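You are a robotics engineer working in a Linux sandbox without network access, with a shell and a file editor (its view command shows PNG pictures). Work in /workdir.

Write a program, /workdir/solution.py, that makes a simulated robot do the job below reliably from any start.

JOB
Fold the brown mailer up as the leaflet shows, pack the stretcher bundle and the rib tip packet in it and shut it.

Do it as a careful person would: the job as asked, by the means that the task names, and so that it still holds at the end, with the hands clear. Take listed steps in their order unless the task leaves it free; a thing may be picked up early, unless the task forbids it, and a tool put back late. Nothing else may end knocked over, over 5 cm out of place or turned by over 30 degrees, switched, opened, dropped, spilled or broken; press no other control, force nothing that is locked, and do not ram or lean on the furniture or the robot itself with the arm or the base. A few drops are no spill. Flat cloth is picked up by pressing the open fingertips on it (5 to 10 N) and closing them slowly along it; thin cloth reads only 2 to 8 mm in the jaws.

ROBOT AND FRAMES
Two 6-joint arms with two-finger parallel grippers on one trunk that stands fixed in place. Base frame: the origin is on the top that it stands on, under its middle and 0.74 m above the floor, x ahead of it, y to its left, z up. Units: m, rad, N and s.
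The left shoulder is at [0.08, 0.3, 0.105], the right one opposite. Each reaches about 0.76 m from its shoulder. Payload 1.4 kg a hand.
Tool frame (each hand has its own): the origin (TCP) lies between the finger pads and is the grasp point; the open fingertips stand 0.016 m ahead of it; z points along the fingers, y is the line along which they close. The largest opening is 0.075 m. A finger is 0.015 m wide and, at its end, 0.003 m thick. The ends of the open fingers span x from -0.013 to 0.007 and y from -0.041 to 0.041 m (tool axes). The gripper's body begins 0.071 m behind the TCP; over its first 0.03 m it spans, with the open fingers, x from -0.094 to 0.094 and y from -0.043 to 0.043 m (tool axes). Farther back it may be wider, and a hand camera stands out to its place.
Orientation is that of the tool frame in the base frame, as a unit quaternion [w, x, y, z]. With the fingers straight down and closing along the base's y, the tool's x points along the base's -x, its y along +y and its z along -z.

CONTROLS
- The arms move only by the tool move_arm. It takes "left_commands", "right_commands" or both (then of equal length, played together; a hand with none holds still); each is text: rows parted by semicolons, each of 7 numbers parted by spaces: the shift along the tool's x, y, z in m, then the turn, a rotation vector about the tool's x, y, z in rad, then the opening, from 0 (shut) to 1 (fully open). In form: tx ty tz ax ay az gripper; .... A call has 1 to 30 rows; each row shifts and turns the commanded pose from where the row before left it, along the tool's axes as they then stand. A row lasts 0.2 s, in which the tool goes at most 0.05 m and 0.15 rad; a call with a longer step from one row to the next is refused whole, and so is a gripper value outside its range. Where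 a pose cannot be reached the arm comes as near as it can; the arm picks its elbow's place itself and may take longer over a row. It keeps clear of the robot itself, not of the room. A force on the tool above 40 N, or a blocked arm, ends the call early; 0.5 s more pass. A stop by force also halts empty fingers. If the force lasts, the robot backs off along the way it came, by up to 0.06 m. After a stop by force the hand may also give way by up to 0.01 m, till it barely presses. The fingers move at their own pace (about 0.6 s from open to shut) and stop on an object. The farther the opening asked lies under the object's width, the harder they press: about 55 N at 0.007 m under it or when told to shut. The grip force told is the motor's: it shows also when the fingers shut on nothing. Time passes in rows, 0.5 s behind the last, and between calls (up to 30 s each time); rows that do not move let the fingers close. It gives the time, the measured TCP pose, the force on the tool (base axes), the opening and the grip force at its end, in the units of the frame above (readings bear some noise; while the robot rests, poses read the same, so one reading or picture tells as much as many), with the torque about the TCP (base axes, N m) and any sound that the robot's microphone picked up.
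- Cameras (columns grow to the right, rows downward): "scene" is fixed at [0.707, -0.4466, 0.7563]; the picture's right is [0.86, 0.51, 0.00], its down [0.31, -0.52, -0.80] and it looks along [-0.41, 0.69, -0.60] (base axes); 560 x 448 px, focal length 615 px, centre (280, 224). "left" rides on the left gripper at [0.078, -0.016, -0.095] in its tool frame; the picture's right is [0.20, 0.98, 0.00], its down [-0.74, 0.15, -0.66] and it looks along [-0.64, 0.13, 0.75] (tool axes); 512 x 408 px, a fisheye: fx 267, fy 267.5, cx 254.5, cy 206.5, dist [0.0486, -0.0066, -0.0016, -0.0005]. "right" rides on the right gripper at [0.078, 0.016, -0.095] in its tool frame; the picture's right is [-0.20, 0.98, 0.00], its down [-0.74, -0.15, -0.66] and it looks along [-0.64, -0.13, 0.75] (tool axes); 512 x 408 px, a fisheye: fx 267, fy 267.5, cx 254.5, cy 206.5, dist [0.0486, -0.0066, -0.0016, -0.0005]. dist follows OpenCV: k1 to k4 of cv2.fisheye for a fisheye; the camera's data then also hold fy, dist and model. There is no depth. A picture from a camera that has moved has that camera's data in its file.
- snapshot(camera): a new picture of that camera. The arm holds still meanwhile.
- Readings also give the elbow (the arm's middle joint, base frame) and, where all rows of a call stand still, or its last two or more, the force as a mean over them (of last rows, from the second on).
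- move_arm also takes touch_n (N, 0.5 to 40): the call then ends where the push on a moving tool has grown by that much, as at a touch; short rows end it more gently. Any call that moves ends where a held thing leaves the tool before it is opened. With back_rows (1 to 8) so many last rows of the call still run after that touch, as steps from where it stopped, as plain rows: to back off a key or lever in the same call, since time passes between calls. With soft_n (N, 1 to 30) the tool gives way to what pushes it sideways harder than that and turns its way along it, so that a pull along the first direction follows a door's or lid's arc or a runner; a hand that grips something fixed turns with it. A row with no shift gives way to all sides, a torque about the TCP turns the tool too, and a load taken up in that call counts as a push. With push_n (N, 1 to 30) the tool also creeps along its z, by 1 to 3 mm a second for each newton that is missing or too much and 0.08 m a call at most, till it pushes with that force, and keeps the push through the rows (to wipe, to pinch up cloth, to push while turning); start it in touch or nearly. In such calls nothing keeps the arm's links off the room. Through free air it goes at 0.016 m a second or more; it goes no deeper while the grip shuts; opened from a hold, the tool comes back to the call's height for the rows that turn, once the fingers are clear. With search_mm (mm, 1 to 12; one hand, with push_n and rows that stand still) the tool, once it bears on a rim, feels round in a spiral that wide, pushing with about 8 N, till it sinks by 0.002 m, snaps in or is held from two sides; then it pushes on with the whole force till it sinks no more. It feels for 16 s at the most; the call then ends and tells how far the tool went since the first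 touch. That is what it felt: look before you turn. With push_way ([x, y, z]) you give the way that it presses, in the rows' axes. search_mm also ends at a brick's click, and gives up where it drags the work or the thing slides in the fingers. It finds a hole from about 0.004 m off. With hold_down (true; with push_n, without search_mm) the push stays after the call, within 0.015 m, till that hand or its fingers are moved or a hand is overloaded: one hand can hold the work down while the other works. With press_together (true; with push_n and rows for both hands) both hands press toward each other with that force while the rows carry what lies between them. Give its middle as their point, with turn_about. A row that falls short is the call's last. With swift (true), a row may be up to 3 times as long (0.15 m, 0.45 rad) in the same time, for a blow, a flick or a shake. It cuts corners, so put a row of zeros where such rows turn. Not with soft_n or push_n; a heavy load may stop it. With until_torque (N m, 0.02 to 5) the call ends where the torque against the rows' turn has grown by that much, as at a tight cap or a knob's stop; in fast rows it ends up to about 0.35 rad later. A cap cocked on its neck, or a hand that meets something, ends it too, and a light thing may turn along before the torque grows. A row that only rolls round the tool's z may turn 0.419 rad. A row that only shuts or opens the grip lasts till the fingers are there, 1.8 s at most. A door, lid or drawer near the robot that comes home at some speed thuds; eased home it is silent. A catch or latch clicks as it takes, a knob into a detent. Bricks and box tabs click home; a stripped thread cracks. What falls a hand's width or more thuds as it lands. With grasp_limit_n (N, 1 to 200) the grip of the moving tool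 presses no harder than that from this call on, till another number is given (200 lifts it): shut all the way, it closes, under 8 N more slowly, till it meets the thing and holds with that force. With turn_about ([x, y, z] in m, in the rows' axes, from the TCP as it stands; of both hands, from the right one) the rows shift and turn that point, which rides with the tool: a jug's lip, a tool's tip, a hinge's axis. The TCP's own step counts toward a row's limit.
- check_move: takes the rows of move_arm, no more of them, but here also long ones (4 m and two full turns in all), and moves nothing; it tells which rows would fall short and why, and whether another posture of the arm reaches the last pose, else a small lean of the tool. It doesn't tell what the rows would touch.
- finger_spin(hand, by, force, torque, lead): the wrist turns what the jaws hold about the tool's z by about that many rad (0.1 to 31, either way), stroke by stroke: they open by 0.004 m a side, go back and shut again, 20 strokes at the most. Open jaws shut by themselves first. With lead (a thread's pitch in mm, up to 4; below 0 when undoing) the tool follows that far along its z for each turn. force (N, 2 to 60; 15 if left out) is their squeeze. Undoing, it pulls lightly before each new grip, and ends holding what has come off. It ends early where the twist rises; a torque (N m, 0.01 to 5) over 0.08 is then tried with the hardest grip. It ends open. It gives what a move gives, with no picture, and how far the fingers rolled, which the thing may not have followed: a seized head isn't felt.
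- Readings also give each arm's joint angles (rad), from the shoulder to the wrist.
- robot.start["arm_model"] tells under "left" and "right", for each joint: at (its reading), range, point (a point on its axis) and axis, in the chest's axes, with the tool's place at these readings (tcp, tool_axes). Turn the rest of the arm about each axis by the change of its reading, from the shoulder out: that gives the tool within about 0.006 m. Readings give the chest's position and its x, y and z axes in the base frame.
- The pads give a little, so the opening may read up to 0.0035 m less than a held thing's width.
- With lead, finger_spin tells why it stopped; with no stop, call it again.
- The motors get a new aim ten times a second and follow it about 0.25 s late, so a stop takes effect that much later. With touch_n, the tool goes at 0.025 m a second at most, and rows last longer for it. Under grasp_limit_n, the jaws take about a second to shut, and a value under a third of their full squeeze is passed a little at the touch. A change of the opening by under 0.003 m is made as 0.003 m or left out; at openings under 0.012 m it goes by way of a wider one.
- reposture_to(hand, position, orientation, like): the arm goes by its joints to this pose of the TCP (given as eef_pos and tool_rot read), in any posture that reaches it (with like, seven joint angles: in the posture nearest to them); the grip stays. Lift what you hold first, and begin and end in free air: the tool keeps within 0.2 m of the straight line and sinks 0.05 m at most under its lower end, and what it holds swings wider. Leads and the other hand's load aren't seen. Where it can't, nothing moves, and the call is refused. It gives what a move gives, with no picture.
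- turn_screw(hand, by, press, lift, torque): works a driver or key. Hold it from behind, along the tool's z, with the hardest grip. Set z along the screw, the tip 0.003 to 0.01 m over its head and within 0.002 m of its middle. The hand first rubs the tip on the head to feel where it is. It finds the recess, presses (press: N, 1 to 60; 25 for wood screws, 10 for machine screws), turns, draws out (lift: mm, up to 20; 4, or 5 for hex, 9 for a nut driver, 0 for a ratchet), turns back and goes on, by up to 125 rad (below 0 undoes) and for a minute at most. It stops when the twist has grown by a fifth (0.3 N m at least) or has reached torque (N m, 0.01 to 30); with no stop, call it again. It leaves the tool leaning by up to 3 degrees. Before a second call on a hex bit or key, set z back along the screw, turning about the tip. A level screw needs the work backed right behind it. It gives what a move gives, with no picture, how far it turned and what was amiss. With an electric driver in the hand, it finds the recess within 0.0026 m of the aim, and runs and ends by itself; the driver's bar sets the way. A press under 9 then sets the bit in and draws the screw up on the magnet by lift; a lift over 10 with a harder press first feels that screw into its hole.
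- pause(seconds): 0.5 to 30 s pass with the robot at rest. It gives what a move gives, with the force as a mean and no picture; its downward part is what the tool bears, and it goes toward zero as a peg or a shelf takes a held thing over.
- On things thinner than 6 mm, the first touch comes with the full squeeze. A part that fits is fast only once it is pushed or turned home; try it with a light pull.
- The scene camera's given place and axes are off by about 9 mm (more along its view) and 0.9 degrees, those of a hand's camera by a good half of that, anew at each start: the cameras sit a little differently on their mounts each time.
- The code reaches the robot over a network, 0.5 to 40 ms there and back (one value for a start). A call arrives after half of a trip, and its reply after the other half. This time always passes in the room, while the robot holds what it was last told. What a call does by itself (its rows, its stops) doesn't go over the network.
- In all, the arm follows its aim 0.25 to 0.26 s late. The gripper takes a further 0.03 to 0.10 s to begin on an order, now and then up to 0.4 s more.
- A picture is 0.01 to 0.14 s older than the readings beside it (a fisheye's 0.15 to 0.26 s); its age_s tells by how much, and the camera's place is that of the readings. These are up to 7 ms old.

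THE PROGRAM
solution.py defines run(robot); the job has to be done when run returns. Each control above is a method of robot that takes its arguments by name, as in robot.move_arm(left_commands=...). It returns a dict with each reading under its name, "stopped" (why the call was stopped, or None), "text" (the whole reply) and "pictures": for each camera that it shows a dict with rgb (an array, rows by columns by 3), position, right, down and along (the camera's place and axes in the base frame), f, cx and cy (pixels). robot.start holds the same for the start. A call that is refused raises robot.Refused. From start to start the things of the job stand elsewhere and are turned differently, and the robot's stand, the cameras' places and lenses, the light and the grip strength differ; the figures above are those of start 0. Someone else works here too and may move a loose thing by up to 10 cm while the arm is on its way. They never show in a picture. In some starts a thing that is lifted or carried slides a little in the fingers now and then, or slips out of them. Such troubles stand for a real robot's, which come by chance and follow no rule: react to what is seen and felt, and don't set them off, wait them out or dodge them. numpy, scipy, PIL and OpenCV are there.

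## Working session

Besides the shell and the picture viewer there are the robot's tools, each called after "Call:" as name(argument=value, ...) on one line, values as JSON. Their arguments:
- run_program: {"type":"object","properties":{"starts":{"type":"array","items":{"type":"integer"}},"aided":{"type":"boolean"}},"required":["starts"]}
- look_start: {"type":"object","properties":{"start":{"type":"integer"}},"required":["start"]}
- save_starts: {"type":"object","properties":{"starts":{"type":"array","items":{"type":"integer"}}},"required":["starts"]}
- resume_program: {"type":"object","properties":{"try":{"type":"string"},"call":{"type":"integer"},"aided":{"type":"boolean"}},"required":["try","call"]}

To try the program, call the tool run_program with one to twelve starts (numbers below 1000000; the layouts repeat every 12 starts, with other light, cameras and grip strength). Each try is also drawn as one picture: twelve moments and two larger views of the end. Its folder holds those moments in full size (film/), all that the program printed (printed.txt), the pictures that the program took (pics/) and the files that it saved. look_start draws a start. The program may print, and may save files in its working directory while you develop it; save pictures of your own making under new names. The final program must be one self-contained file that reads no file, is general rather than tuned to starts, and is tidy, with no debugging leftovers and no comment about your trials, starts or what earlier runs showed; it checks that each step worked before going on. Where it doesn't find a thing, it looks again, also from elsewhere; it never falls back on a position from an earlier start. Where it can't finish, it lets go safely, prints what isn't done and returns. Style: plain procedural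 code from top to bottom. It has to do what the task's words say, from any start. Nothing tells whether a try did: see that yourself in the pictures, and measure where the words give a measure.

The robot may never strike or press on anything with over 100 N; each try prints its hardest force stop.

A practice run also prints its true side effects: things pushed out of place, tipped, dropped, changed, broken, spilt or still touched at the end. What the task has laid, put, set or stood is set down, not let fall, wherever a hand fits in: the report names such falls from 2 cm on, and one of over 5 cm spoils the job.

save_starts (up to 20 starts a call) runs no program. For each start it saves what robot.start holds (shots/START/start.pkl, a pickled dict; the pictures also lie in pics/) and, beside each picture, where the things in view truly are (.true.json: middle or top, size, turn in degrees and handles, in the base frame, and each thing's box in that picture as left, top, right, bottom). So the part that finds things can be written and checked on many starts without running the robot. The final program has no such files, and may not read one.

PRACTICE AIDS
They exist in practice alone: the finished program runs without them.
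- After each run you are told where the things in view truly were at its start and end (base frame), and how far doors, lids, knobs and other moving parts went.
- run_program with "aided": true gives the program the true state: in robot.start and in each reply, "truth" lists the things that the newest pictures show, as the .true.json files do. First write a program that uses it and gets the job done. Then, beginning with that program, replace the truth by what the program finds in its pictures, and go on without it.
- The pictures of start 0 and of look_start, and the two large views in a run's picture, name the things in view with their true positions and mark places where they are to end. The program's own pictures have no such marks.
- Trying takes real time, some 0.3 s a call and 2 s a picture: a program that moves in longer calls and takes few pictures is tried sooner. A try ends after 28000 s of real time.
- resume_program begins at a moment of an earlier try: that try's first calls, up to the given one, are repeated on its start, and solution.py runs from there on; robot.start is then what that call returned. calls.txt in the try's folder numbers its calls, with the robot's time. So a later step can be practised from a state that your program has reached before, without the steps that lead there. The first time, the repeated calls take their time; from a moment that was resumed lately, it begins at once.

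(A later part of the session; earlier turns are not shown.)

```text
truly, parts that move: brown mailer right inner wall turns from 90 (shut) to 0 (open) degrees: 0 at the start, 0 to 110.7 on the way, 96 at the end; brown mailer right front ear turns from 90 (shut) to 0 (open) degrees: -0 at the start, -25.8 to 172 on the way, 89.5 at the end; brown mailer right wall top turns from 90 (shut) to 0 (open) degrees: 0 at the start, 0 to 99.4 on the way, 83.3 at the end; brown mailer right outer wall turns from 90 (shut) to 0 (open) degrees: -0 at the start, -0.4 to 90.4 on the way, 89.6 at the end; brown mailer right back ear turns from 90 (shut) to 0 (open) degrees: 0 at the start, -4.1 to 172 on the way, 89.5 at the end; brown mailer front wall turns from 90 (shut) to 0 (open) degrees: 0 at the start, -4 to 147.3 on the way, 89.2 at the end; brown mailer back wall turns from 90 (shut) to 0 (open) degrees: -0 at the start, -5.8 to 143 on the way, 89.2 at the end; brown mailer right lid wing turns from 90 (shut) to 0 (open) degrees: 0 at the start, 0 to 1.3 on the way, 1 at the end
FAILED in the rib tip packet: PicklingError("Can't pickle <class '<run_path>.Aim'>: import of module '<run_path>' failed") 294 ['79 the front wall: the right hand has no hold of the card.', '101 the front wall: the right hand has no hold of the card.']

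start 51: the program ran to its end; ended at 638 s after 265 calls; force stops 0; side effects: spares tips is still touched; picture: runs/076_start51/film.png
truly, at the start (base frame, m): brown mailer middle [0.202, 0.228, 0.002], turned 82.0 degrees; stretcher bundle middle [0.144, 0.534, 0.018], turned -124.0 degrees; brown mailer inside top [0.198, 0.228, 0.003], turned 82.0 degrees; rib tip packet middle [0.228, 0.649, 0.019], turned 147.0 degrees; brown mailer right front ear middle [0.302, 0.337, 0.002], turned to -0.0 degrees (shut 90.0, open 0.0); brown mailer front wall middle [0.286, 0.216, 0.002], turned to 0.0 degrees (shut 90.0, open 0.0); brown mailer right outer wall middle [0.22, 0.359, 0.002], turned to -0.0 degrees (shut 90.0, open 0.0); brown mailer right wall top middle [0.225, 0.394, 0.002], turned to 0.0 degrees (shut 90.0, open 0.0); brown mailer right inner wall middle [0.229, 0.428, 0.002], turned to 0.0 degrees (shut 90.0, open 0.0); brown mailer left front ear middle [0.269, 0.096, 0.002], turned to -0.0 degrees (shut 90.0, open 0.0); brown mailer right back ear middle [0.135, 0.36, 0.002], turned to 0.0 degrees (shut 90.0, open 0.0); brown mailer back wall middle [0.117, 0.24, 0.002], turned to -0.0 degrees (shut 90.0, open 0.0); brown mailer left outer wall middle [0.184, 0.097, 0.002], turned to -0.0 degrees (shut 90.0, open 0.0); brown mailer left wall top middle [0.179, 0.062, 0.002], turned to 0.0 degrees (shut 90.0, open 0.0); brown mailer left back ear middle [0.102, 0.119, 0.002], turned to 0.0 degrees (shut 90.0, open 0.0); brown mailer left inner wall middle [0.174, 0.028, 0.002], turned to 0.0 degrees (shut 90.0, open 0.0)
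truly, at the end (base frame, m): brown mailer middle [0.274, -0.01, 0.002], turned 73.0 degrees; stretcher bundle middle [0.144, 0.534, 0.018], turned -124.0 degrees; brown mailer inside top [0.27, -0.008, 0.003], turned 73.0 degrees; rib tip packet middle [0.294, 0.037, 0.103], turned -105.0 degrees; brown mailer right wall top middle [0.303, 0.084, 0.065], turned to 81.6 degrees (shut 90.0, open 0.0); brown mailer lid middle [0.22, 0.007, 0.117], turned to -1.0 degrees (shut 90.0, open 0.0); brown mailer right lid wing middle [0.253, 0.115, 0.117], turned to -0.3 degrees (shut 90.0, open 0.0); brown mailer right inner wall middle [0.302, 0.08, 0.035], turned to 97.7 degrees (shut 90.0, open 0.0); brown mailer right outer wall middle [0.304, 0.087, 0.033], turned to 89.6 degrees (shut 90.0, open 0.0); brown mailer front wall middle [0.326, -0.025, 0.033], turned to 89.6 degrees (shut 90.0, open 0.0); brown mailer back wall middle [0.222, 0.006, 0.033], turned to 89.1 degrees (shut 90.0, open 0.0); brown mailer tuck flap middle [0.217, 0.008, 0.197], turned to -0.1 degrees (shut 90.0, open 0.0); brown mailer left wall top middle [0.245, -0.103, 0.065], turned to 83.5 degrees (shut 90.0, open 0.0); brown mailer left inner wall middle [0.246, -0.099, 0.034], turned to 95.8 degrees (shut 90.0, open 0.0); brown mailer left outer wall middle [0.244, -0.106, 0.033], turned to 89.6 degrees (shut 90.0, open 0.0); brown mailer left back ear middle [0.216, -0.094, 0.032], turned to 89.5 degrees (shut 90.0, open 0.0)
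truly, parts that move: brown mailer right front ear turns from 90 (shut) to 0 (open) degrees: -0 at the start, -27.9 to 172 on the way, 89.5 at the end; brown mailer front wall turns from 90 (shut) to 0 (open) degrees: 0 at the start, -2.4 to 148.5 on the way, 89.6 at the end; brown mailer right outer wall turns from 90 (shut) to 0 (open) degrees: -0 at the start, -0.6 to 90.4 on the way, 89.6 at the end; brown mailer right wall top turns from 90 (shut) to 0 (open) degrees: 0 at the start, 0 to 99.4 on the way, 81.6 at the end; brown mailer right inner wall turns from 90 (shut) to 0 (open) degrees: 0 at the start, 0 to 104.6 on the way, 97.7 at the end; brown mailer left front ear turns from 90 (shut) to 0 (open) degrees: -0 at the start, -27.9 to 172 on the way, 89.5 at the end; brown mailer right back ear turns from 90 (shut) to 0 (open) degrees: 0 at the start, -3.1 to 172 on the way, 89.5 at the end; brown mailer back wall turns from 90 (shut) to 0 (open) degrees: -0 at the start, -0.1 to 143.7 on the way, 89.1 at the end
FAILED in the rib tip packet: PicklingError("Can't pickle <class '<run_path>.Aim'>: import of module '<run_path>' failed") 265 []

start 52: the program ran to its end; ended at 593 s after 245 calls; force stops 0; side effects: spares tips is still touched; picture: runs/076_start52/film.png
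truly, at the start (base frame, m): brown mailer middle [0.231, 0.214, 0.002], turned 75.0 degrees; stretcher bundle middle [0.092, 0.596, 0.018], turned 126.0 degrees; brown mailer inside top [0.227, 0.215, 0.003], turned 75.0 degrees; rib tip packet middle [0.172, 0.478, 0.019], turned 37.0 degrees; brown mailer right front ear middle [0.344, 0.31, 0.002], turned to -0.0 degrees (shut 90.0, open 0.0); brown mailer front wall middle [0.314, 0.192, 0.002], turned to 0.0 degrees (shut 90.0, open 0.0); brown mailer right outer wall middle [0.265, 0.342, 0.002], turned to -0.0 degrees (shut 90.0, open 0.0); brown mailer right wall top middle [0.274, 0.376, 0.002], turned to 0.0 degrees (shut 90.0, open 0.0); brown mailer right inner wall middle [0.283, 0.409, 0.002], turned to 0.0 degrees (shut 90.0, open 0.0); brown mailer right back ear middle [0.181, 0.353, 0.002], turned to 0.0 degrees (shut 90.0, open 0.0); brown mailer left front ear middle [0.281, 0.075, 0.002], turned to -0.0 degrees (shut 90.0, open 0.0); brown mailer back wall middle [0.148, 0.236, 0.002], turned to -0.0 degrees (shut 90.0, open 0.0); brown mailer left outer wall middle [0.197, 0.086, 0.002], turned to -0.0 degrees (shut 90.0, open 0.0); brown mailer right lid wing middle [0.096, 0.366, 0.002], turned to 0.0 degrees (shut 90.0, open 0.0); brown mailer left wall top middle [0.188, 0.052, 0.002], turned to 0.0 degrees (shut 90.0, open 0.0); brown mailer left back ear middle [0.119, 0.118, 0.002], turned to 0.0 degrees (shut 90.0, open 0.0)
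truly, at the end (base frame, m): brown mailer middle [0.272, -0.006, 0.002], turned 75.0 degrees; stretcher bundle middle [0.091, 0.596, 0.018], turned 126.0 degrees; brown mailer inside top [0.269, -0.005, 0.003], turned 75.0 degrees; rib tip packet middle [0.277, 0.024, 0.106], turned -104.0 degrees; brown mailer lid middle [0.218, 0.009, 0.117], turned to -0.9 degrees (shut 90.0, open 0.0); brown mailer right wall top middle [0.298, 0.088, 0.065], turned to 85.6 degrees (shut 90.0, open 0.0); brown mailer right lid wing middle [0.248, 0.118, 0.117], turned to -0.6 degrees (shut 90.0, open 0.0); brown mailer right inner wall middle [0.297, 0.085, 0.034], turned to 93.7 degrees (shut 90.0, open 0.0); brown mailer right outer wall middle [0.299, 0.091, 0.033], turned to 89.6 degrees (shut 90.0, open 0.0); brown mailer back wall middle [0.22, 0.009, 0.033], turned to 89.2 degrees (shut 90.0, open 0.0); brown mailer tuck flap middle [0.216, 0.01, 0.197], turned to -0.4 degrees (shut 90.0, open 0.0); brown mailer front wall middle [0.325, -0.02, 0.033], turned to 89.3 degrees (shut 90.0, open 0.0); brown mailer left wall top middle [0.246, -0.1, 0.065], turned to 84.4 degrees (shut 90.0, open 0.0); brown mailer left inner wall middle [0.247, -0.096, 0.034], turned to 94.9 degrees (shut 90.0, open 0.0)
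truly, parts that move: brown mailer right front ear turns from 90 (shut) to 0 (open) degrees: -0 at the start, -27.8 to 172 on the way, 89.5 at the end; brown mailer front wall turns from 90 (shut) to 0 (open) degrees: 0 at the start, -2.6 to 147.9 on the way, 89.3 at the end; brown mailer right outer wall turns from 90 (shut) to 0 (open) degrees: -0 at the start, -0.4 to 90.4 on the way, 89.6 at the end; brown mailer right wall top turns from 90 (shut) to 0 (open) degrees: 0 at the start, 0 to 99.5 on the way, 85.6 at the end; brown mailer right inner wall turns from 90 (shut) to 0 (open) degrees: 0 at the start, 0 to 107.7 on the way, 93.7 at the end; brown mailer right back ear turns from 90 (shut) to 0 (open) degrees: 0 at the start, -3 to 172 on the way, 89.5 at the end; brown mailer left front ear turns from 90 (shut) to 0 (open) degrees: -0 at the start, -27.8 to 172 on the way, 89.5 at the end; brown mailer back wall turns from 90 (shut) to 0 (open) degrees: -0 at the start, -0.1 to 143.3 on the way, 89.2 at the end
FAILED in the rib tip packet: PicklingError("Can't pickle <class '<run_path>.Aim'>: import of module '<run_path>' failed") 245 []

start 53: the program ran to its end; ended at 618 s after 253 calls; force stops 0; side effects: spares tips is still touched; picture: runs/076_start53/film.png
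truly, at the start (base frame, m): brown mailer middle [0.166, 0.118, 0.002], turned 87.0 degrees; stretcher bundle middle [0.071, 0.634, 0.018], turned 77.0 degrees; brown mailer inside top [0.162, 0.118, 0.003], turned 87.0 degrees; rib tip packet middle [0.034, 0.496, 0.019], turned -12.0 degrees; brown mailer right front ear middle [0.258, 0.234, 0.002], turned to -0.0 degrees (shut 90.0, open 0.0); brown mailer right inner wall middle [0.178, 0.319, 0.002], turned to 0.0 degrees (shut 90.0, open 0.0); brown mailer right wall top middle [0.176, 0.285, 0.002], turned to 0.0 degrees (shut 90.0, open 0.0); brown mailer right outer wall middle [0.174, 0.25, 0.002], turned to -0.0 degrees (shut 90.0, open 0.0); brown mailer front wall middle [0.251, 0.113, 0.002], turned to 0.0 degrees (shut 90.0, open 0.0); brown mailer right back ear middle [0.09, 0.244, 0.002], turned to 0.0 degrees (shut 90.0, open 0.0); brown mailer left inner wall middle [0.154, -0.084, 0.002], turned to 0.0 degrees (shut 90.0, open 0.0); brown mailer left front ear middle [0.243, -0.008, 0.002], turned to -0.0 degrees (shut 90.0, open 0.0); brown mailer left wall top middle [0.156, -0.049, 0.002], turned to 0.0 degrees (shut 90.0, open 0.0); brown mailer back wall middle [0.081, 0.123, 0.002], turned to -0.0 degrees (shut 90.0, open 0.0); brown mailer left outer wall middle [0.158, -0.015, 0.002], turned to -0.0 degrees (shut 90.0, open 0.0); brown mailer right lid wing middle [0.004, 0.24, 0.002], turned to 0.0 degrees (shut 90.0, open 0.0)
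truly, at the end (base frame, m): brown mailer middle [0.246, -0.008, 0.002], turned 75.0 degrees; stretcher bundle middle [0.071, 0.634, 0.018], turned 77.0 degrees; brown mailer inside top [0.242, -0.007, 0.003], turned 75.0 degrees; rib tip packet middle [0.264, 0.048, 0.1], turned 76.0 degrees; brown mailer right wall top middle [0.271, 0.086, 0.065], turned to 82.5 degrees (shut 90.0, open 0.0); brown mailer right inner wall middle [0.27, 0.083, 0.034], turned to 96.8 degrees (shut 90.0, open 0.0); brown mailer right lid wing middle [0.22, 0.116, 0.117], turned to -1.0 degrees (shut 90.0, open 0.0); brown mailer right outer wall middle [0.272, 0.09, 0.033], turned to 89.6 degrees (shut 90.0, open 0.0); brown mailer lid middle [0.191, 0.007, 0.117], turned to -0.9 degrees (shut 90.0, open 0.0); brown mailer front wall middle [0.298, -0.022, 0.033], turned to 89.3 degrees (shut 90.0, open 0.0); brown mailer back wall middle [0.193, 0.006, 0.033], turned to 89.1 degrees (shut 90.0, open 0.0); brown mailer tuck flap middle [0.188, 0.008, 0.197], turned to -1.1 degrees (shut 90.0, open 0.0); brown mailer left wall top middle [0.22, -0.102, 0.065], turned to 84.0 degrees (shut 90.0, open 0.0); brown mailer left inner wall middle [0.221, -0.098, 0.034], turned to 95.3 degrees (shut 90.0, open 0.0); brown mailer left back ear middle [0.191, -0.094, 0.032], turned to 89.5 degrees (shut 90.0, open 0.0); brown mailer left lid wing middle [0.162, -0.102, 0.117], turned to 0.2 degrees (shut 90.0, open 0.0)
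truly, parts that move: brown mailer right front ear turns from 90 (shut) to 0 (open) degrees: -0 at the start, -27.9 to 172 on the way, 89.5 at the end; brown mailer right inner wall turns from 90 (shut) to 0 (open) degrees: 0 at the start, 0 to 110.7 on the way, 96.8 at the end; brown mailer right wall top turns from 90 (shut) to 0 (open) degrees: 0 at the start, 0 to 99.4 on the way, 82.5 at the end; brown mailer right outer wall turns from 90 (shut) to 0 (open) degrees: -0 at the start, -1 to 90.4 on the way, 89.6 at the end; brown mailer front wall turns from 90 (shut) to 0 (open) degrees: 0 at the start, -3 to 148.5 on the way, 89.3 at the end; brown mailer right back ear turns from 90 (shut) to 0 (open) degrees: 0 at the start, -2.7 to 172 on the way, 89.5 at the end; brown mailer left inner wall turns from 90 (shut) to 0 (open) degrees: 0 at the start, 0 to 108.6 on the way, 95.3 at the end; brown mailer left front ear turns from 90 (shut) to 0 (open) degrees: -0 at the start, -27.9 to 172 on the way, 89.5 at the end
FAILED in the rib tip packet: PicklingError("Can't pickle <class '<run_path>.Aim'>: import of module '<run_path>' failed") 253 []

start 54: the program ran to its end; ended at 454 s after 177 calls; force stops 0; side effects: spares box lid is still touched; spares box right back ear is still touched; spares box left side is still touched; spares box front is still touched; picture: runs/076_start54/film.png
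truly, at the start (base frame, m): brown mailer middle [0.213, 0.127, 0.002], turned 96.0 degrees; stretcher bundle middle [0.155, 0.599, 0.018], turned 43.0 degrees; brown mailer inside top [0.209, 0.126, 0.003], turned 96.0 degrees; rib tip packet middle [0.048, 0.504, 0.019], turned -46.0 degrees; brown mailer right front ear middle [0.284, 0.257, 0.002], turned to -0.0 degrees (shut 90.0, open 0.0); brown mailer front wall middle [0.298, 0.136, 0.002], turned to 0.0 degrees (shut 90.0, open 0.0); brown mailer right outer wall middle [0.199, 0.258, 0.002], turned to -0.0 degrees (shut 90.0, open 0.0); brown mailer right wall top middle [0.195, 0.293, 0.002], turned to 0.0 degrees (shut 90.0, open 0.0); brown mailer right inner wall middle [0.191, 0.327, 0.002], turned to 0.0 degrees (shut 90.0, open 0.0); brown mailer left inner wall middle [0.235, -0.074, 0.002], turned to 0.0 degrees (shut 90.0, open 0.0); brown mailer right back ear middle [0.116, 0.238, 0.002], turned to 0.0 degrees (shut 90.0, open 0.0); brown mailer left front ear middle [0.31, 0.015, 0.002], turned to -0.0 degrees (shut 90.0, open 0.0); brown mailer left wall top middle [0.232, -0.04, 0.002], turned to 0.0 degrees (shut 90.0, open 0.0); brown mailer back wall middle [0.128, 0.117, 0.002], turned to -0.0 degrees (shut 90.0, open 0.0); brown mailer left outer wall middle [0.228, -0.005, 0.002], turned to -0.0 degrees (shut 90.0, open 0.0); brown mailer right lid wing middle [0.032, 0.22, 0.002], turned to 0.0 degrees (shut 90.0, open 0.0)
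truly, at the end (base frame, m): brown mailer middle [0.286, 0.037, 0.002], turned 65.0 degrees; stretcher bundle middle [0.155, 0.599, 0.018], turned 43.0 degrees; brown mailer inside top [0.282, 0.038, 0.003], turned 65.0 degrees; rib tip packet middle [0.048, 0.504, 0.019], turned -46.0 degrees; brown mailer left inner wall middle [0.246, -0.048, 0.034], turned to 97.1 degrees (shut 90.0, open 0.0); brown mailer left outer wall middle [0.242, -0.055, 0.033], turned to 90.0 degrees (shut 90.0, open 0.0); brown mailer right back ear middle [0.288, 0.17, 0.032], turned to -0.2 degrees (shut 90.0, open 0.0); brown mailer left wall top middle [0.244, -0.051, 0.065], turned to 82.2 degrees (shut 90.0, open 0.0); brown mailer left front ear middle [0.272, -0.065, 0.033], turned to 89.5 degrees (shut 90.0, open 0.0); brown mailer left back ear middle [0.215, -0.038, 0.033], turned to 89.5 degrees (shut 90.0, open 0.0); brown mailer right lid wing middle [0.267, 0.169, 0.115], turned to -15.2 degrees (shut 90.0, open 0.0); brown mailer right outer wall middle [0.343, 0.156, 0.002], turned to 0.5 degrees (shut 90.0, open 0.0); brown mailer right wall top middle [0.358, 0.188, 0.002], turned to 1.0 degrees (shut 90.0, open 0.0); brown mailer right inner wall middle [0.372, 0.219, 0.004], turned to 1.1 degrees (shut 90.0, open 0.0); brown mailer left lid wing middle [0.176, -0.036, 0.116], turned to 2.2 degrees (shut 90.0, open 0.0); brown mailer front wall middle [0.336, 0.013, 0.033], turned to 87.3 degrees (shut 90.0, open 0.0)
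truly, parts that move: brown mailer right front ear turns from 90 (shut) to 0 (open) degrees: -0 at the start, -27.5 to 0.1 on the way, -9.8 at the end; brown mailer front wall turns from 90 (shut) to 0 (open) degrees: 0 at the start, -2.6 to 147.8 on the way, 87.3 at the end; brown mailer right outer wall turns from 90 (shut) to 0 (open) degrees: -0 at the start, -0.8 to 11.5 on the way, 0.5 at the end; brown mailer right wall top turns from 90 (shut) to 0 (open) degrees: 0 at the start, 0 to 8 on the way, 1 at the end; brown mailer right inner wall turns from 90 (shut) to 0 (open) degrees: 0 at the start, 0 to 5.1 on the way, 1.1 at the end; brown mailer left inner wall turns from 90 (shut) to 0 (open) degrees: 0 at the start, 0 to 107.9 on the way, 97.1 at the end; brown mailer right back ear turns from 90 (shut) to 0 (open) degrees: 0 at the start, -2.2 to 4.3 on the way, -0.2 at the end; brown mailer left front ear turns from 90 (shut) to 0 (open) degrees: -0 at the start, -27.5 to 172 on the way, 89.5 at the end
FAILED in the right side wall: IndexError('list index out of range') 177 []

start 55: the program crashed; ended at 3 s after 3 calls; force stops 0; side effects: none; picture: runs/076_start55/film.png
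truly, at the start (base frame, m): brown mailer middle [0.179, 0.129, 0.002], turned 113.0 degrees; stretcher bundle middle [0.109, 0.504, 0.018], turned -178.0 degrees; brown mailer inside top [0.176, 0.128, 0.003], turned 113.0 degrees; rib tip packet middle [0.252, 0.505, 0.019], turned 93.0 degrees; brown mailer right front ear middle [0.21, 0.274, 0.002], turned to -0.0 degrees (shut 90.0, open 0.0); brown mailer front wall middle [0.258, 0.162, 0.002], turned to 0.0 degrees (shut 90.0, open 0.0); brown mailer left front ear middle [0.304, 0.05, 0.002], turned to -0.0 degrees (shut 90.0, open 0.0); brown mailer right outer wall middle [0.128, 0.251, 0.002], turned to -0.0 degrees (shut 90.0, open 0.0); brown mailer left inner wall middle [0.258, -0.056, 0.002], turned to 0.0 degrees (shut 90.0, open 0.0); brown mailer right wall top middle [0.114, 0.283, 0.002], turned to 0.0 degrees (shut 90.0, open 0.0); brown mailer right inner wall middle [0.101, 0.315, 0.002], turned to 0.0 degrees (shut 90.0, open 0.0); brown mailer left wall top middle [0.244, -0.025, 0.002], turned to 0.0 degrees (shut 90.0, open 0.0); goods board middle [0.154, 0.504, 0.005], turned 90.0 degrees; brown mailer left outer wall middle [0.231, 0.007, 0.002], turned to -0.0 degrees (shut 90.0, open 0.0); brown mailer right back ear middle [0.055, 0.208, 0.002], turned to 0.0 degrees (shut 90.0, open 0.0); brown mailer back wall middle [0.1, 0.096, 0.002], turned to -0.0 degrees (shut 90.0, open 0.0)
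truly, at the end (base frame, m): brown mailer middle [0.179, 0.129, 0.002], turned 113.0 degrees; stretcher bundle middle [0.109, 0.504, 0.018], turned -178.0 degrees; rib tip packet middle [0.252, 0.505, 0.019], turned 93.0 degrees; goods board middle [0.154, 0.504, 0.005], turned 90.0 degrees; brown mailer right front ear middle [0.21, 0.274, 0.002], turned to -0.0 degrees (shut 90.0, open 0.0); brown mailer right inner wall middle [0.101, 0.315, 0.002], turned to 0.0 degrees (shut 90.0, open 0.0); brown mailer right wall top middle [0.114, 0.283, 0.002], turned to 0.0 degrees (shut 90.0, open 0.0); brown mailer right outer wall middle [0.128, 0.251, 0.002], turned to -0.0 degrees (shut 90.0, open 0.0); brown mailer front wall middle [0.258, 0.162, 0.002], turned to 0.0 degrees (shut 90.0, open 0.0); brown mailer right back ear middle [0.055, 0.208, 0.002], turned to 0.0 degrees (shut 90.0, open 0.0)
truly, parts that move: brown mailer right front ear turns from 90 (shut) to 0 (open) degrees: -0 at the start, -0 to -0 on the way, -0 at the end; brown mailer front wall turns from 90 (shut) to 0 (open) degrees: 0 at the start, 0 to 0 on the way, 0 at the end; brown mailer left front ear turns from 90 (shut) to 0 (open) degrees: -0 at the start, -0 to -0 on the way, -0 at the end; brown mailer right outer wall turns from 90 (shut) to 0 (open) degrees: -0 at the start, -0 to -0 on the way, -0 at the end; brown mailer left inner wall turns from 90 (shut) to 0 (open) degrees: 0 at the start, 0 to 0 on the way, 0 at the end; brown mailer right wall top turns from 90 (shut) to 0 (open) degrees: 0 at the start, 0 to 0 on the way, 0 at the end; brown mailer right inner wall turns from 90 (shut) to 0 (open) degrees: 0 at the start, 0 to 0 on the way, 0 at the end; brown mailer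 left wall top turns from 90 (shut) to 0 (open) degrees: 0 at the start, 0 to 0 on the way, 0 at the end
all done 3 []
Traceback (most recent call last):
  File "solution.py", line 1876, in practice
    D.tag='start'; wake(robot); calibrate(); info(); find_goods(); save('start')
                                ~~~~~~~~~^^
  File "solution.py", line 926, in calibrate
    before, G.edge = find_blank(view, ANYWHERE), find_table_edge(view, 0)
                     ~~~~~~~~~~^^^^^^^^^^^^^^^^
  File "solution.py", line 825, in find_blank
    raise Failed('the flat mailer is not in view')
<run_path>.Failed: the flat mailer is not in view

During handling of the above exception, another exception occurred:

Traceback (most recent call last):
  File "solution.py", line 1898, in run
    def run(robot): practice(robot,extra=[linger])
                    ~~~~~~~~^^^^^^^^^^^^^^^^^^^^^^
  File "solution.py", line 1880, in practice
    except Exception as e: print(traceback.format_exc()[-500:]); st('FAILED','left','right'); end='FAILED in %s: %r'%(D.tag,e)
                                                                 ~~^^^^^^^^^^^^^^^^^^^^^^^^^
  File "solution.py", line 1845, in st
    p,R=tool(h); c,B=G.box; a=G.aim[h]
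                 ^^^
TypeError: cannot unpack non-iterable NoneType object

start 56: the program ran to its end; ended at 606 s after 253 calls; force stops 0; side effects: spares tips is still touched; picture: runs/076_start56/film.png
truly, at the start (base frame, m): brown mailer middle [0.236, 0.198, 0.002], turned 77.0 degrees; stretcher bundle middle [0.196, 0.577, 0.018], turned 160.0 degrees; brown mailer inside top [0.232, 0.199, 0.003], turned 77.0 degrees; rib tip packet middle [0.329, 0.523, 0.019], turned 71.0 degrees; goods board middle [0.238, 0.56, 0.005], turned 68.0 degrees; white tray middle [-0.145, 0.665, 0.015], turned 90.0 degrees; brown mailer right lid wing middle [0.097, 0.347, 0.002], turned to 0.0 degrees (shut 90.0, open 0.0); brown mailer right inner wall middle [0.283, 0.395, 0.002], turned to 0.0 degrees (shut 90.0, open 0.0); brown mailer right back ear middle [0.182, 0.336, 0.002], turned to 0.0 degrees (shut 90.0, open 0.0); brown mailer right wall top middle [0.275, 0.361, 0.002], turned to 0.0 degrees (shut 90.0, open 0.0); short shaft middle [0.035, 1.025, 0.097], turned 90.0 degrees; brown mailer right outer wall middle [0.267, 0.327, 0.002], turned to -0.0 degrees (shut 90.0, open 0.0); brown mailer left inner wall middle [0.19, 0.002, 0.002], turned to 0.0 degrees (shut 90.0, open 0.0); buffer spring middle [0.1, 1.025, 0.022], turned 90.0 degrees; red rosette middle [0.165, 1.025, 0.021], turned 90.0 degrees; brown mailer left front ear middle [0.29, 0.061, 0.002], turned to -0.0 degrees (shut 90.0, open 0.0)
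truly, at the end (base frame, m): brown mailer middle [0.269, -0.008, 0.002], turned 73.0 degrees; stretcher bundle middle [0.196, 0.577, 0.018], turned 160.0 degrees; brown mailer inside top [0.266, -0.006, 0.003], turned 73.0 degrees; rib tip packet middle [0.284, 0.049, 0.1], turned -107.0 degrees; brown mailer right wall top middle [0.298, 0.086, 0.065], turned to 82.4 degrees (shut 90.0, open 0.0); brown mailer right lid wing middle [0.249, 0.117, 0.117], turned to 1.0 degrees (shut 90.0, open 0.0); brown mailer right inner wall middle [0.297, 0.082, 0.034], turned to 96.9 degrees (shut 90.0, open 0.0); brown mailer lid middle [0.215, 0.009, 0.117], turned to -1.0 degrees (shut 90.0, open 0.0); brown mailer right outer wall middle [0.299, 0.089, 0.033], turned to 89.6 degrees (shut 90.0, open 0.0); brown mailer back wall middle [0.217, 0.008, 0.033], turned to 89.1 degrees (shut 90.0, open 0.0); brown mailer front wall middle [0.321, -0.024, 0.033], turned to 89.2 degrees (shut 90.0, open 0.0); brown mailer tuck flap middle [0.21, 0.011, 0.197], turned to -7.1 degrees (shut 90.0, open 0.0); brown mailer left wall top middle [0.241, -0.101, 0.065], turned to 84.3 degrees (shut 90.0, open 0.0); brown mailer left inner wall middle [0.242, -0.097, 0.034], turned to 95.0 degrees (shut 90.0, open 0.0); brown mailer left outer wall middle [0.24, -0.104, 0.033], turned to 89.6 degrees (shut 90.0, open 0.0); brown mailer left lid wing middle [0.182, -0.099, 0.117], turned to -0.2 degrees (shut 90.0, open 0.0)
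truly, parts that move: brown mailer right lid wing turns from 90 (shut) to 0 (open) degrees: 0 at the start, 0 to 1.3 on the way, 1 at the end; brown mailer right inner wall turns from 90 (shut) to 0 (open) degrees: 0 at the start, 0 to 102.1 on the way, 96.9 at the end; brown mailer right back ear turns from 90 (shut) to 0 (open) degrees: 0 at the start, -2.7 to 172 on the way, 89.5 at the end; brown mailer right wall top turns from 90 (shut) to 0 (open) degrees: 0 at the start, 0 to 99.4 on the way, 82.4 at the end; brown mailer right outer wall turns from 90 (shut) to 0 (open) degrees: -0 at the start, -0.5 to 90.4 on the way, 89.6 at the end; brown mailer left inner wall turns from 90 (shut) to 0 (open) degrees: 0 at the start, 0 to 110.7 on the way, 95 at the end; brown mailer left front ear turns from 90 (shut) to 0 (open) degrees: -0 at the start, -27.6 to 172 on the way, 89.5 at the end; brown mailer right front ear turns from 90 (shut) to 0 (open) degrees: -0 at the start, -27.6 to 172 on the way, 89.5 at the end
FAILED in the rib tip packet: PicklingError("Can't pickle <class '<run_path>.Aim'>: import of module '<run_path>' failed") 253 []

start 57: the program ran to its end; ended at 728 s after 348 calls; force stops 0; side effects: none; picture: runs/076_start57/film.png
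truly, at the start (base frame, m): brown mailer middle [0.242, 0.159, 0.002], turned 69.0 degrees; stretcher bundle middle [0.211, 0.468, 0.018], turned -124.0 degrees; brown mailer inside top [0.238, 0.16, 0.003], turned 69.0 degrees; rib tip packet middle [0.296, 0.584, 0.019], turned 147.0 degrees; brown mailer right front ear middle [0.364, 0.242, 0.002], turned to -0.0 degrees (shut 90.0, open 0.0); brown mailer right wall top middle [0.302, 0.315, 0.002], turned to 0.0 degrees (shut 90.0, open 0.0); brown mailer right inner wall middle [0.314, 0.347, 0.002], turned to 0.0 degrees (shut 90.0, open 0.0); brown mailer right outer wall middle [0.289, 0.282, 0.002], turned to -0.0 degrees (shut 90.0, open 0.0); brown mailer front wall middle [0.322, 0.128, 0.002], turned to 0.0 degrees (shut 90.0, open 0.0); brown mailer right back ear middle [0.207, 0.302, 0.002], turned to 0.0 degrees (shut 90.0, open 0.0); brown mailer back wall middle [0.162, 0.189, 0.002], turned to -0.0 degrees (shut 90.0, open 0.0); goods board middle [0.238, 0.505, 0.005], turned 144.0 degrees; brown mailer right lid wing middle [0.124, 0.324, 0.002], turned to 0.0 degrees (shut 90.0, open 0.0); brown mailer left front ear middle [0.278, 0.015, 0.002], turned to -0.0 degrees (shut 90.0, open 0.0); brown mailer lid middle [0.084, 0.219, 0.002], turned to -0.0 degrees (shut 90.0, open 0.0); brown mailer left outer wall middle [0.195, 0.035, 0.002], turned to -0.0 degrees (shut 90.0, open 0.0)
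truly, at the end (base frame, m): brown mailer middle [0.282, 0.137, 0.002], turned 83.0 degrees; stretcher bundle middle [0.211, 0.468, 0.018], turned -124.0 degrees; brown mailer inside top [0.278, 0.137, 0.003], turned 83.0 degrees; rib tip packet middle [0.296, 0.584, 0.019], turned 147.0 degrees; goods board middle [0.238, 0.505, 0.005], turned 144.0 degrees; brown mailer right inner wall middle [0.307, 0.337, 0.002], turned to -0.0 degrees (shut 90.0, open 0.0); brown mailer right wall top middle [0.303, 0.303, 0.002], turned to -0.0 degrees (shut 90.0, open 0.0); brown mailer right outer wall middle [0.298, 0.268, 0.002], turned to 0.0 degrees (shut 90.0, open 0.0); brown mailer right back ear middle [0.214, 0.268, 0.002], turned to 0.1 degrees (shut 90.0, open 0.0); brown mailer right lid wing middle [0.128, 0.27, 0.002], turned to 0.0 degrees (shut 90.0, open 0.0); brown mailer right front ear middle [0.38, 0.246, 0.002], turned to 0.0 degrees (shut 90.0, open 0.0); brown mailer back wall middle [0.197, 0.147, 0.002], turned to -0.0 degrees (shut 90.0, open 0.0); brown mailer lid middle [0.114, 0.158, 0.002], turned to 0.0 degrees (shut 90.0, open 0.0); brown mailer front wall middle [0.366, 0.126, 0.002], turned to 0.0 degrees (shut 90.0, open 0.0); white tray middle [-0.145, 0.565, 0.015], turned 90.0 degrees; brown mailer tuck flap middle [0.034, 0.168, 0.002], turned to -0.0 degrees (shut 90.0, open 0.0)
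truly, parts that move: brown mailer right front ear turns from 90 (shut) to 0 (open) degrees: -0 at the start, -0 to -0 on the way, 0 at the end; brown mailer right wall top turns from 90 (shut) to 0 (open) degrees: 0 at the start, 0 to 0 on the way, -0 at the end; brown mailer right inner wall turns from 90 (shut) to 0 (open) degrees: 0 at the start, 0 to 0 on the way, -0 at the end; brown mailer right outer wall turns from 90 (shut) to 0 (open) degrees: -0 at the start, -0 to 0.1 on the way, 0 at the end; brown mailer front wall turns from 90 (shut) to 0 (open) degrees: 0 at the start, 0 to 0.1 on the way, 0 at the end; brown mailer right back ear turns from 90 (shut) to 0 (open) degrees: 0 at the start, 0 to 0.1 on the way, 0.1 at the end; brown mailer back wall turns from 90 (shut) to 0 (open) degrees: -0 at the start, -0 to -0 on the way, -0 at the end; brown mailer right lid wing turns from 90 (shut) to 0 (open) degrees: 0 at the start, 0 to 0 on the way, 0 at the end
FAILED in the front wall: RuntimeError('enough') 348 ['150 the front wall: the blank could not be brought to the edge of the table.', '249 the front wall: the blank could not be brought to the edge of the table.', '348 the front wall: the blank could not be brought to the edge of the table.']

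start 58: the program ran to its end; ended at 589 s after 240 calls; force stops 0; side effects: spares tips is still touched; picture: runs/076_start58/film.png
truly, at the start (base frame, m): brown mailer middle [0.238, -0.134, 0.002], turned 110.0 degrees; stretcher bundle middle [0.125, 0.153, 0.018], turned -172.0 degrees; brown mailer inside top [0.234, -0.135, 0.003], turned 110.0 degrees; rib tip packet middle [0.267, 0.168, 0.019], turned 99.0 degrees; brown mailer left front ear middle [0.359, -0.219, 0.002], turned to -0.0 degrees (shut 90.0, open 0.0); brown mailer left inner wall middle [0.307, -0.323, 0.002], turned to 0.0 degrees (shut 90.0, open 0.0); brown mailer left wall top middle [0.295, -0.291, 0.002], turned to 0.0 degrees (shut 90.0, open 0.0); brown mailer left outer wall middle [0.283, -0.258, 0.002], turned to -0.0 degrees (shut 90.0, open 0.0); brown mailer left back ear middle [0.201, -0.276, 0.002], turned to 0.0 degrees (shut 90.0, open 0.0); brown mailer front wall middle [0.318, -0.104, 0.002], turned to 0.0 degrees (shut 90.0, open 0.0); goods board middle [0.17, 0.158, 0.005], turned 96.0 degrees; brown mailer back wall middle [0.157, -0.163, 0.002], turned to -0.0 degrees (shut 90.0, open 0.0); brown mailer left lid wing middle [0.117, -0.298, 0.002], turned to 0.0 degrees (shut 90.0, open 0.0); brown mailer right front ear middle [0.275, 0.009, 0.002], turned to -0.0 degrees (shut 90.0, open 0.0); brown mailer lid middle [0.079, -0.192, 0.002], turned to -0.0 degrees (shut 90.0, open 0.0); brown mailer right outer wall middle [0.192, -0.009, 0.002], turned to -0.0 degrees (shut 90.0, open 0.0)
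truly, at the end (base frame, m): brown mailer middle [0.261, -0.004, 0.002], turned 100.0 degrees; stretcher bundle middle [0.125, 0.153, 0.018], turned -172.0 degrees; rib tip packet middle [0.259, 0.035, 0.105], turned 100.0 degrees; brown mailer right wall top middle [0.244, 0.092, 0.065], turned to 81.3 degrees (shut 90.0, open 0.0); brown mailer right inner wall middle [0.245, 0.089, 0.035], turned to 98.0 degrees (shut 90.0, open 0.0); brown mailer right outer wall middle [0.243, 0.096, 0.033], turned to 89.6 degrees (shut 90.0, open 0.0); brown mailer front wall middle [0.314, 0.005, 0.033], turned to 89.8 degrees (shut 90.0, open 0.0); brown mailer back wall middle [0.207, -0.013, 0.033], turned to 89.2 degrees (shut 90.0, open 0.0); brown mailer lid middle [0.165, -0.02, 0.097], turned to -51.5 degrees (shut 90.0, open 0.0); brown mailer right lid wing middle [0.152, 0.09, 0.103], turned to 21.1 degrees (shut 90.0, open 0.0); brown mailer left wall top middle [0.277, -0.1, 0.065], turned to 84.1 degrees (shut 90.0, open 0.0); brown mailer left inner wall middle [0.276, -0.096, 0.034], turned to 95.2 degrees (shut 90.0, open 0.0); brown mailer tuck flap middle [0.103, -0.031, 0.145], turned to -1.0 degrees (shut 90.0, open 0.0); brown mailer left lid wing middle [0.185, -0.131, 0.097], turned to 1.1 degrees (shut 90.0, open 0.0); goods board middle [0.17, 0.158, 0.005], turned 96.0 degrees
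truly, parts that move: brown mailer left front ear turns from 90 (shut) to 0 (open) degrees: -0 at the start, -27.8 to 172 on the way, 89.5 at the end; brown mailer left inner wall turns from 90 (shut) to 0 (open) degrees: 0 at the start, 0 to 104.9 on the way, 95.2 at the end; brown mailer left wall top turns from 90 (shut) to 0 (open) degrees: 0 at the start, 0 to 99.4 on the way, 84.1 at the end; brown mailer left outer wall turns from 90 (shut) to 0 (open) degrees: -0 at the start, -0.5 to 90.4 on the way, 89.6 at the end; brown mailer left back ear turns from 90 (shut) to 0 (open) degrees: 0 at the start, -2.6 to 172 on the way, 89.5 at the end; brown mailer front wall turns from 90 (shut) to 0 (open) degrees: 0 at the start, -2.8 to 148 on the way, 89.8 at the end; brown mailer back wall turns from 90 (shut) to 0 (open) degrees: -0 at the start, -0.6 to 142.5 on the way, 89.2 at the end; brown mailer left lid wing turns from 90 (shut) to 0 (open) degrees: 0 at the start, -1.5 to 1.4 on the way, 1.1 at the end
FAILED in the rib tip packet: PicklingError("Can't pickle <class '<run_path>.Aim'>: import of module '<run_path>' failed") 240 []

start 59: the program ran to its end; ended at 583 s after 241 calls; force stops 0; side effects: spares tips is still touched; picture: runs/076_start59/film.png
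truly, at the start (base frame, m): brown mailer middle [0.242, 0.194, 0.002], turned 78.0 degrees; stretcher bundle middle [0.154, 0.603, 0.018], turned 115.0 degrees; brown mailer inside top [0.238, 0.195, 0.003], turned 78.0 degrees; rib tip packet middle [0.21, 0.471, 0.019], turned 26.0 degrees; goods board middle [0.172, 0.561, 0.005], turned 23.0 degrees; white tray middle [-0.195, 0.615, 0.015], turned 90.0 degrees; buffer spring middle [0.05, 0.975, 0.022], turned 90.0 degrees; short shaft middle [-0.015, 0.975, 0.097], turned 90.0 degrees; red rosette middle [0.115, 0.975, 0.021], turned 90.0 degrees; brown mailer right lid wing middle [0.1, 0.34, 0.002], turned to 0.0 degrees (shut 90.0, open 0.0); brown mailer right inner wall middle [0.285, 0.391, 0.002], turned to 0.0 degrees (shut 90.0, open 0.0); peg board middle [0.05, 1.005, 0.02], turned 90.0 degrees; brown mailer right back ear middle [0.186, 0.33, 0.002], turned to 0.0 degrees (shut 90.0, open 0.0); brown mailer left inner wall middle [0.199, -0.003, 0.002], turned to 0.0 degrees (shut 90.0, open 0.0); brown mailer right wall top middle [0.278, 0.357, 0.002], turned to 0.0 degrees (shut 90.0, open 0.0); square blue handle middle [0.115, 1.035, 0.037], turned 90.0 degrees
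truly, at the end (base frame, m): brown mailer middle [0.267, -0.01, 0.002], turned 74.0 degrees; stretcher bundle middle [0.154, 0.603, 0.018], turned 115.0 degrees; brown mailer inside top [0.264, -0.009, 0.003], turned 74.0 degrees; rib tip packet middle [0.283, 0.02, 0.107], turned -105.0 degrees; brown mailer lid middle [0.213, 0.006, 0.117], turned to -0.9 degrees (shut 90.0, open 0.0); brown mailer right wall top middle [0.295, 0.084, 0.065], turned to 81.8 degrees (shut 90.0, open 0.0); brown mailer right inner wall middle [0.294, 0.08, 0.035], turned to 97.5 degrees (shut 90.0, open 0.0); brown mailer front wall middle [0.32, -0.025, 0.033], turned to 89.3 degrees (shut 90.0, open 0.0); brown mailer right lid wing middle [0.244, 0.114, 0.117], turned to -1.1 degrees (shut 90.0, open 0.0); brown mailer right outer wall middle [0.296, 0.087, 0.033], turned to 89.6 degrees (shut 90.0, open 0.0); brown mailer back wall middle [0.215, 0.005, 0.033], turned to 89.2 degrees (shut 90.0, open 0.0); brown mailer tuck flap middle [0.211, 0.007, 0.197], turned to -0.3 degrees (shut 90.0, open 0.0); brown mailer left wall top middle [0.24, -0.104, 0.065], turned to 82.5 degrees (shut 90.0, open 0.0); brown mailer left inner wall middle [0.241, -0.1, 0.034], turned to 96.7 degrees (shut 90.0, open 0.0); brown mailer left outer wall middle [0.239, -0.107, 0.033], turned to 89.6 degrees (shut 90.0, open 0.0); brown mailer left lid wing middle [0.182, -0.102, 0.117], turned to 1.1 degrees (shut 90.0, open 0.0)
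truly, parts that move: brown mailer right lid wing turns from 90 (shut) to 0 (open) degrees: 0 at the start, -1.3 to 1.2 on the way, -1.1 at the end; brown mailer right inner wall turns from 90 (shut) to 0 (open) degrees: 0 at the start, 0 to 110.3 on the way, 97.5 at the end; brown mailer right back ear turns from 90 (shut) to 0 (open) degrees: 0 at the start, -4.1 to 172 on the way, 89.5 at the end; brown mailer left inner wall turns from 90 (shut) to 0 (open) degrees: 0 at the start, 0 to 110.7 on the way, 96.7 at the end; brown mailer right wall top turns from 90 (shut) to 0 (open) degrees: 0 at the start, 0 to 99.4 on the way, 81.8 at the end; brown mailer right outer wall turns from 90 (shut) to 0 (open) degrees: -0 at the start, -0.6 to 90.4 on the way, 89.6 at the end; brown mailer right front ear turns from 90 (shut) to 0 (open) degrees: -0 at the start, -27.8 to 172 on the way, 89.5 at the end; brown mailer back wall turns from 90 (shut) to 0 (open) degrees: -0 at the start, -0.2 to 143.3 on the way, 89.2 at the end
FAILED in the rib tip packet: PicklingError("Can't pickle <class '<run_path>.Aim'>: import of module '<run_path>' failed") 241 []
```

```bash
cd /workdir; echo ---54; tail -25 runs/076_start54/log.txt | cut -c1-260; echo ---57; grep -E "drag|Trouble|place|edge" runs/076_start57/log.txt | head -40 | cut -c1-200; echo ---50; sed -n 1,45p runs/076_start50/log.txt | cut -c1-230; echo --- 49; cat runs/076_start49/log.txt | cut -c1-200 | head -20
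```

```text
---54
162 square box 286,35,0 th -24 |bw=87 | l tip [-55 116  34] err [ 0  1 -1] 1deg w2.1
   163 S 204/225 m0.02 moved 1 err [-2 -3  0] -1.4 Llw+15
   165 R 190/216 m0.03 moved 1 err [-4 -3  0] -1.5 Llw+15 dq [-0.1 -0.1 -0.1 -0.  -0.1  0.6]
166 over box 287,35,0 th -24 |Rbe=90 Row=90 Rwt=35 | r tip [   5 -100   80] err [3 0 3] 1deg w61.8
167 astride box 284,35,0 th -25 |Rwt=100 Riw=37 | r tip [  3 -82  36] err [0 3 8] 2deg w35.1
168 follow [0. 0. 0.] box 284,35,0 th -25 | | r tip [  3 -82  35] err [0 3 7] 2deg w35.1
169 follow [-0.5  0.3 -3.1] box 284,35,0 th -26 |Riw=60 | r tip [  3 -89  30] err [0 3 2] 1deg w21.6
169 == astride done t=445 box 284,35,0 th -26 |fw=88 bw=88? Lfe=-10? Llw=-15 Rfe=90 Rbe=90 Row=90 Rwt=99 Riw=60 Rlw=2
171 squeezed 45N box 285,35,2 th -25 |Rwt=76 Riw=93 | r tip [  3 -91  33] err [0 4 2] 1deg w14.7
172 eased 12N box 285,35,2 th -25 | | r tip [  3 -92  33] err [0 4 2] 1deg w15.3
173 squeezed 51N box 285,35,0 th -25 |fw=87 Rfe=90 Rwt=72 Riw=108 | r tip [  4 -95  33] err [1 1 2] 1deg w8.7
  ! 175 heard click, click
175 rubbed box 285,35,0 th -25 |Rwt=82 Riw=98 | r tip [  4 -97  23] err [ 1 -2 -5] 1deg w9.3
  ! 177 right hand out of reach, approached as far as the arm can row 1 (row 1: the arm can't take that pose from this posture; short by 0.0 m and 0.052 rad)
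 [G.aim[h]._replace(grip=opening)]}, **options)
    ~~~~^^^^^^^^^^^^^^^^^^^^^^^^^^^^^^^^^^^^^^^^^^^^^^^^^^^
  File "solution.py", line 260, in play
    play({h: tracks[h][number:] if h in tracks else [G.aim[h]] * count for h in slack}, **options)
    ~~~~^^^^^^^^^^^^^^^^^^^^^^^^^^^^^^^^^^^^^^^^^^^^^^^^^^^^^^^^^^^^^^^^^^^^^^^^^^^^^^^^^^^^^^^^^^
  File "solution.py", line 263, in play
    G.aim[h] = tracks[h][-1]._replace(grip=None)
               ~~~~~~~~~^^^^
IndexError: list index out of range

177 FAILED box 285,35,0 th -25 |fw=87 bw=88? Lfe=-10? Llw=-15 Rfe=90 Rbe=90 Row=90 Rwt=82 Riw=97 Rlw=2 | l tip [-52 117  34] err [ 0  1 -1] 1deg w2.1 | r tip [  3 -95  27] err [ 1  0 -1] 2deg w10.5
---57
edge 0.389 right [[0.1, 0.4, 4.4, -1.0, 2.8, 0.5], [1.6, 0.3, 1.3, 1.1, 1.8, -0.6]]
   place [  0. -30.   0.] 0 -30
drag 0.134 29.1
drag 0.101 38.9
drag 0.096 41.0
drag 0.093 41.8
drag 0.09 42.7
drag 0.09 42.7
drag 0.089 43.0
drag 0.09 42.6
Trouble with the front wall: the blank could not be brought to the edge of the table.
   place [  0. -30.   0.] 0 -30
drag 0.09 42.5
drag 0.089 43.3
drag 0.09 42.5
drag 0.09 43.1
drag 0.091 42.5
drag 0.089 43.4
drag 0.09 42.9
drag 0.09 42.7
Trouble with the front wall: the blank could not be brought to the edge of the table.
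   place [  0. -30.   0.] 0 -30
drag 0.09 42.1
drag 0.09 43.0
drag 0.091 42.5
drag 0.089 43.2
drag 0.091 42.6
drag 0.09 42.9
drag 0.09 42.4
drag 0.091 42.3
Trouble with the front wall: the blank could not be brought to the edge of the table.
    print('Trouble with %s: %s.' % (what, trouble))
---50
   est err mm [-13.5   6.8   0. ] deg [0.  0.  1.9]
edge 0.345 right [[-1.8, -0.1, 1.6, 2.4, 0.3, -1.6], [2.7, 0.6, 0.0, -1.9, -0.1, -3.1]]
51 == start done t=105 box 196,165,0 th -31 |
   place [0. 0. 0.] 0 0
drag 0.112 17.0
54 pressed box 196,165,0 th -31 | | l tip [ 3 78  2] err [ 3  2 -1] 1deg w0.0 | r tip [  81 -122    2] err [-1 -2 -1] 1deg w0.0
   63 S 328/382 m0.01 moved 14 err [1 1 0] 1.7 
drag 0.058 11.8
66 pressed box 246,149,0 th -36 | | l tip [-79  79   1] err [ 6  4 -2] 2deg w0.0 | r tip [   1 -200    3] err [1 0 0] 1deg w0.0
   75 S 334/384 m0.01 moved 12 err [1 4 0] 1.9 
drag 0.012 3.0
   77 R 116/142 m0.01 moved 6 err [-4  6  0] 3.0  dq [-0.4  0.1 -0.  -0.   0.6 -1.1]
78 before pinch box 277,161,9 th -33 pitch 6 roll -4 |bw=-2 | r tip [89 67 13] err [ 4 -1 11] 2deg w33.9
Trouble with the front wall: the right hand has no hold of the card.
79 FAILED box 276,161,0 th -33 | | l tip [-287  243  111] err [ 0  1 -4] 1deg w0.0 | r tip [88 66 11] err [ 3 -1  9] 1deg w0.0
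   85 S 332/379 m0.01 moved 8 err [1 4 0] 1.8 
   place [0. 0. 0.] 0 0
drag 0.025 12.9
88 pressed box 281,148,0 th -35 | | l tip [-84  77   1] err [ 1  2 -2] 1deg w0.0 | r tip [   1 -200    2] err [ 1  0 -1] 1deg w0.0
   97 S 329/388 m0.01 moved 6 err [2 5 0] 2.6 
drag 0.006 2.8
   99 R 117/148 m0.01 moved 5 err [-3  7  0] 3.4  dq [-0.3  0.1 -0.  -0.   0.4 -1. ]
100 before pinch box 281,158,9 th -33 pitch 6 roll -4 |bw=-2 | r tip [87 67 12] err [ 2  0 11] 2deg w33.9
Trouble with the front wall: the right hand has no hold of the card.
101 FAILED box 280,158,0 th -33 | | l tip [-292  235  114] err [ 2 -1 -1] 1deg w0.0 | r tip [87 67  7] err [ 2 -1  6] 1deg w0.0
   107 S 341/381 m0.01 moved 13 err [1 4 0] 1.8 
   place [0. 0. 0.] 0 0
drag 0.024 13.9
110 pressed box 283,149,0 th -34 | | l tip [-83  77   2] err [ 2  2 -1] 1deg w0.0 | r tip [   2 -199    2] err [ 2  1 -1] 1deg w0.0
   119 S 321/385 m0.01 moved 5 err [1 4 0] 1.8 
drag 0.005 2.9
   121 R 112/149 m0.01 moved 4 err [-3  7  0] 2.8  dq [-0.3  0.  -0.1 -0.2  0.3 -1. ]
122 before pinch box 300,139,0 th -45 | | r tip [87 65  6] err [ 2 -2  5] 0deg w34.0
   place [0. 0. 0.] 0 0
126 fold box 282,132,3 th -3 pitch -2 roll -0 |fw=144 bw=2 Lfe=-14 Rfe=-14 | r tip [-22  52  19] err [12  0  1] 2deg w2.2
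127 held box 280,132,0 th -3 |fw=147 Lfe=-26 Rfe=-26 | r tip [35 59 14] err [ 7 -8 -3] 2deg w2.1
   132 S 374/422 m0.01 moved 6 err [2 4 0] 2.1 
132 == 0 the front wall done t=335 box 272,139,0 th -2 |fw=87 Lfe=-12 Rfe=-12?
   134 L 124/147 m0.00 moved 3 err [1 2 0] 0.9  dq [-0.1  0.   0.  -0.2  0.3  0.4]
135 before pinch box 272,139,0 th -2 | | l tip [58 -2 35] err [2 2 4] 1deg w37.9
   place [0. 0. 0.] 0 0
   place [0. 0. 0.] 0 0
137 raised box 311,144,54 th 9 pitch 1 roll -22 |Lbe=4 Low=12 Lwt=6 Liw=5 | l tip [91 32 87] err [ 1  3 -3] 2deg w2.5
   138 S 301/352 m0.00 moved 3 err [3 7 0] 2.9 
   tight route right -9 [[113.0, 36.0], [20.0, 20.0]]
--- 49
   est err mm [-6.4 -0.8  0. ] deg [ 0.  0. -0.]
edge 0.295 left [[0.6, 1.0, -0.3, 0.7, 1.3, -1.9], [0.3, -0.1, 1.2, 0.1, 0.4, -2.4]]
Traceback (most recent call last):
  File "solution.py", line 1876, in practice
    D.tag='start'; wake(robot); calibrate(); info(); find_goods(); save('start')
                                                     ~~~~~~~~~~^^
  File "solution.py", line 1490, in find_goods
    search_good(name)
    ~~~~~~~~~~~^^^^^^
  File "solution.py", line 1484, in search_good
    raise Failed('the %s is nowhere to be seen' % name)
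<run_path>.Failed: the stretcher bundle is nowhere to be seen

70 FAILED box 203,-175,0 th 2 | | l tip [ 58 690 115] err [-2 -2  0] 1deg w75.0 | r tip [  24 -340  114] err [ 0  5 -1] 1deg w75.0
```

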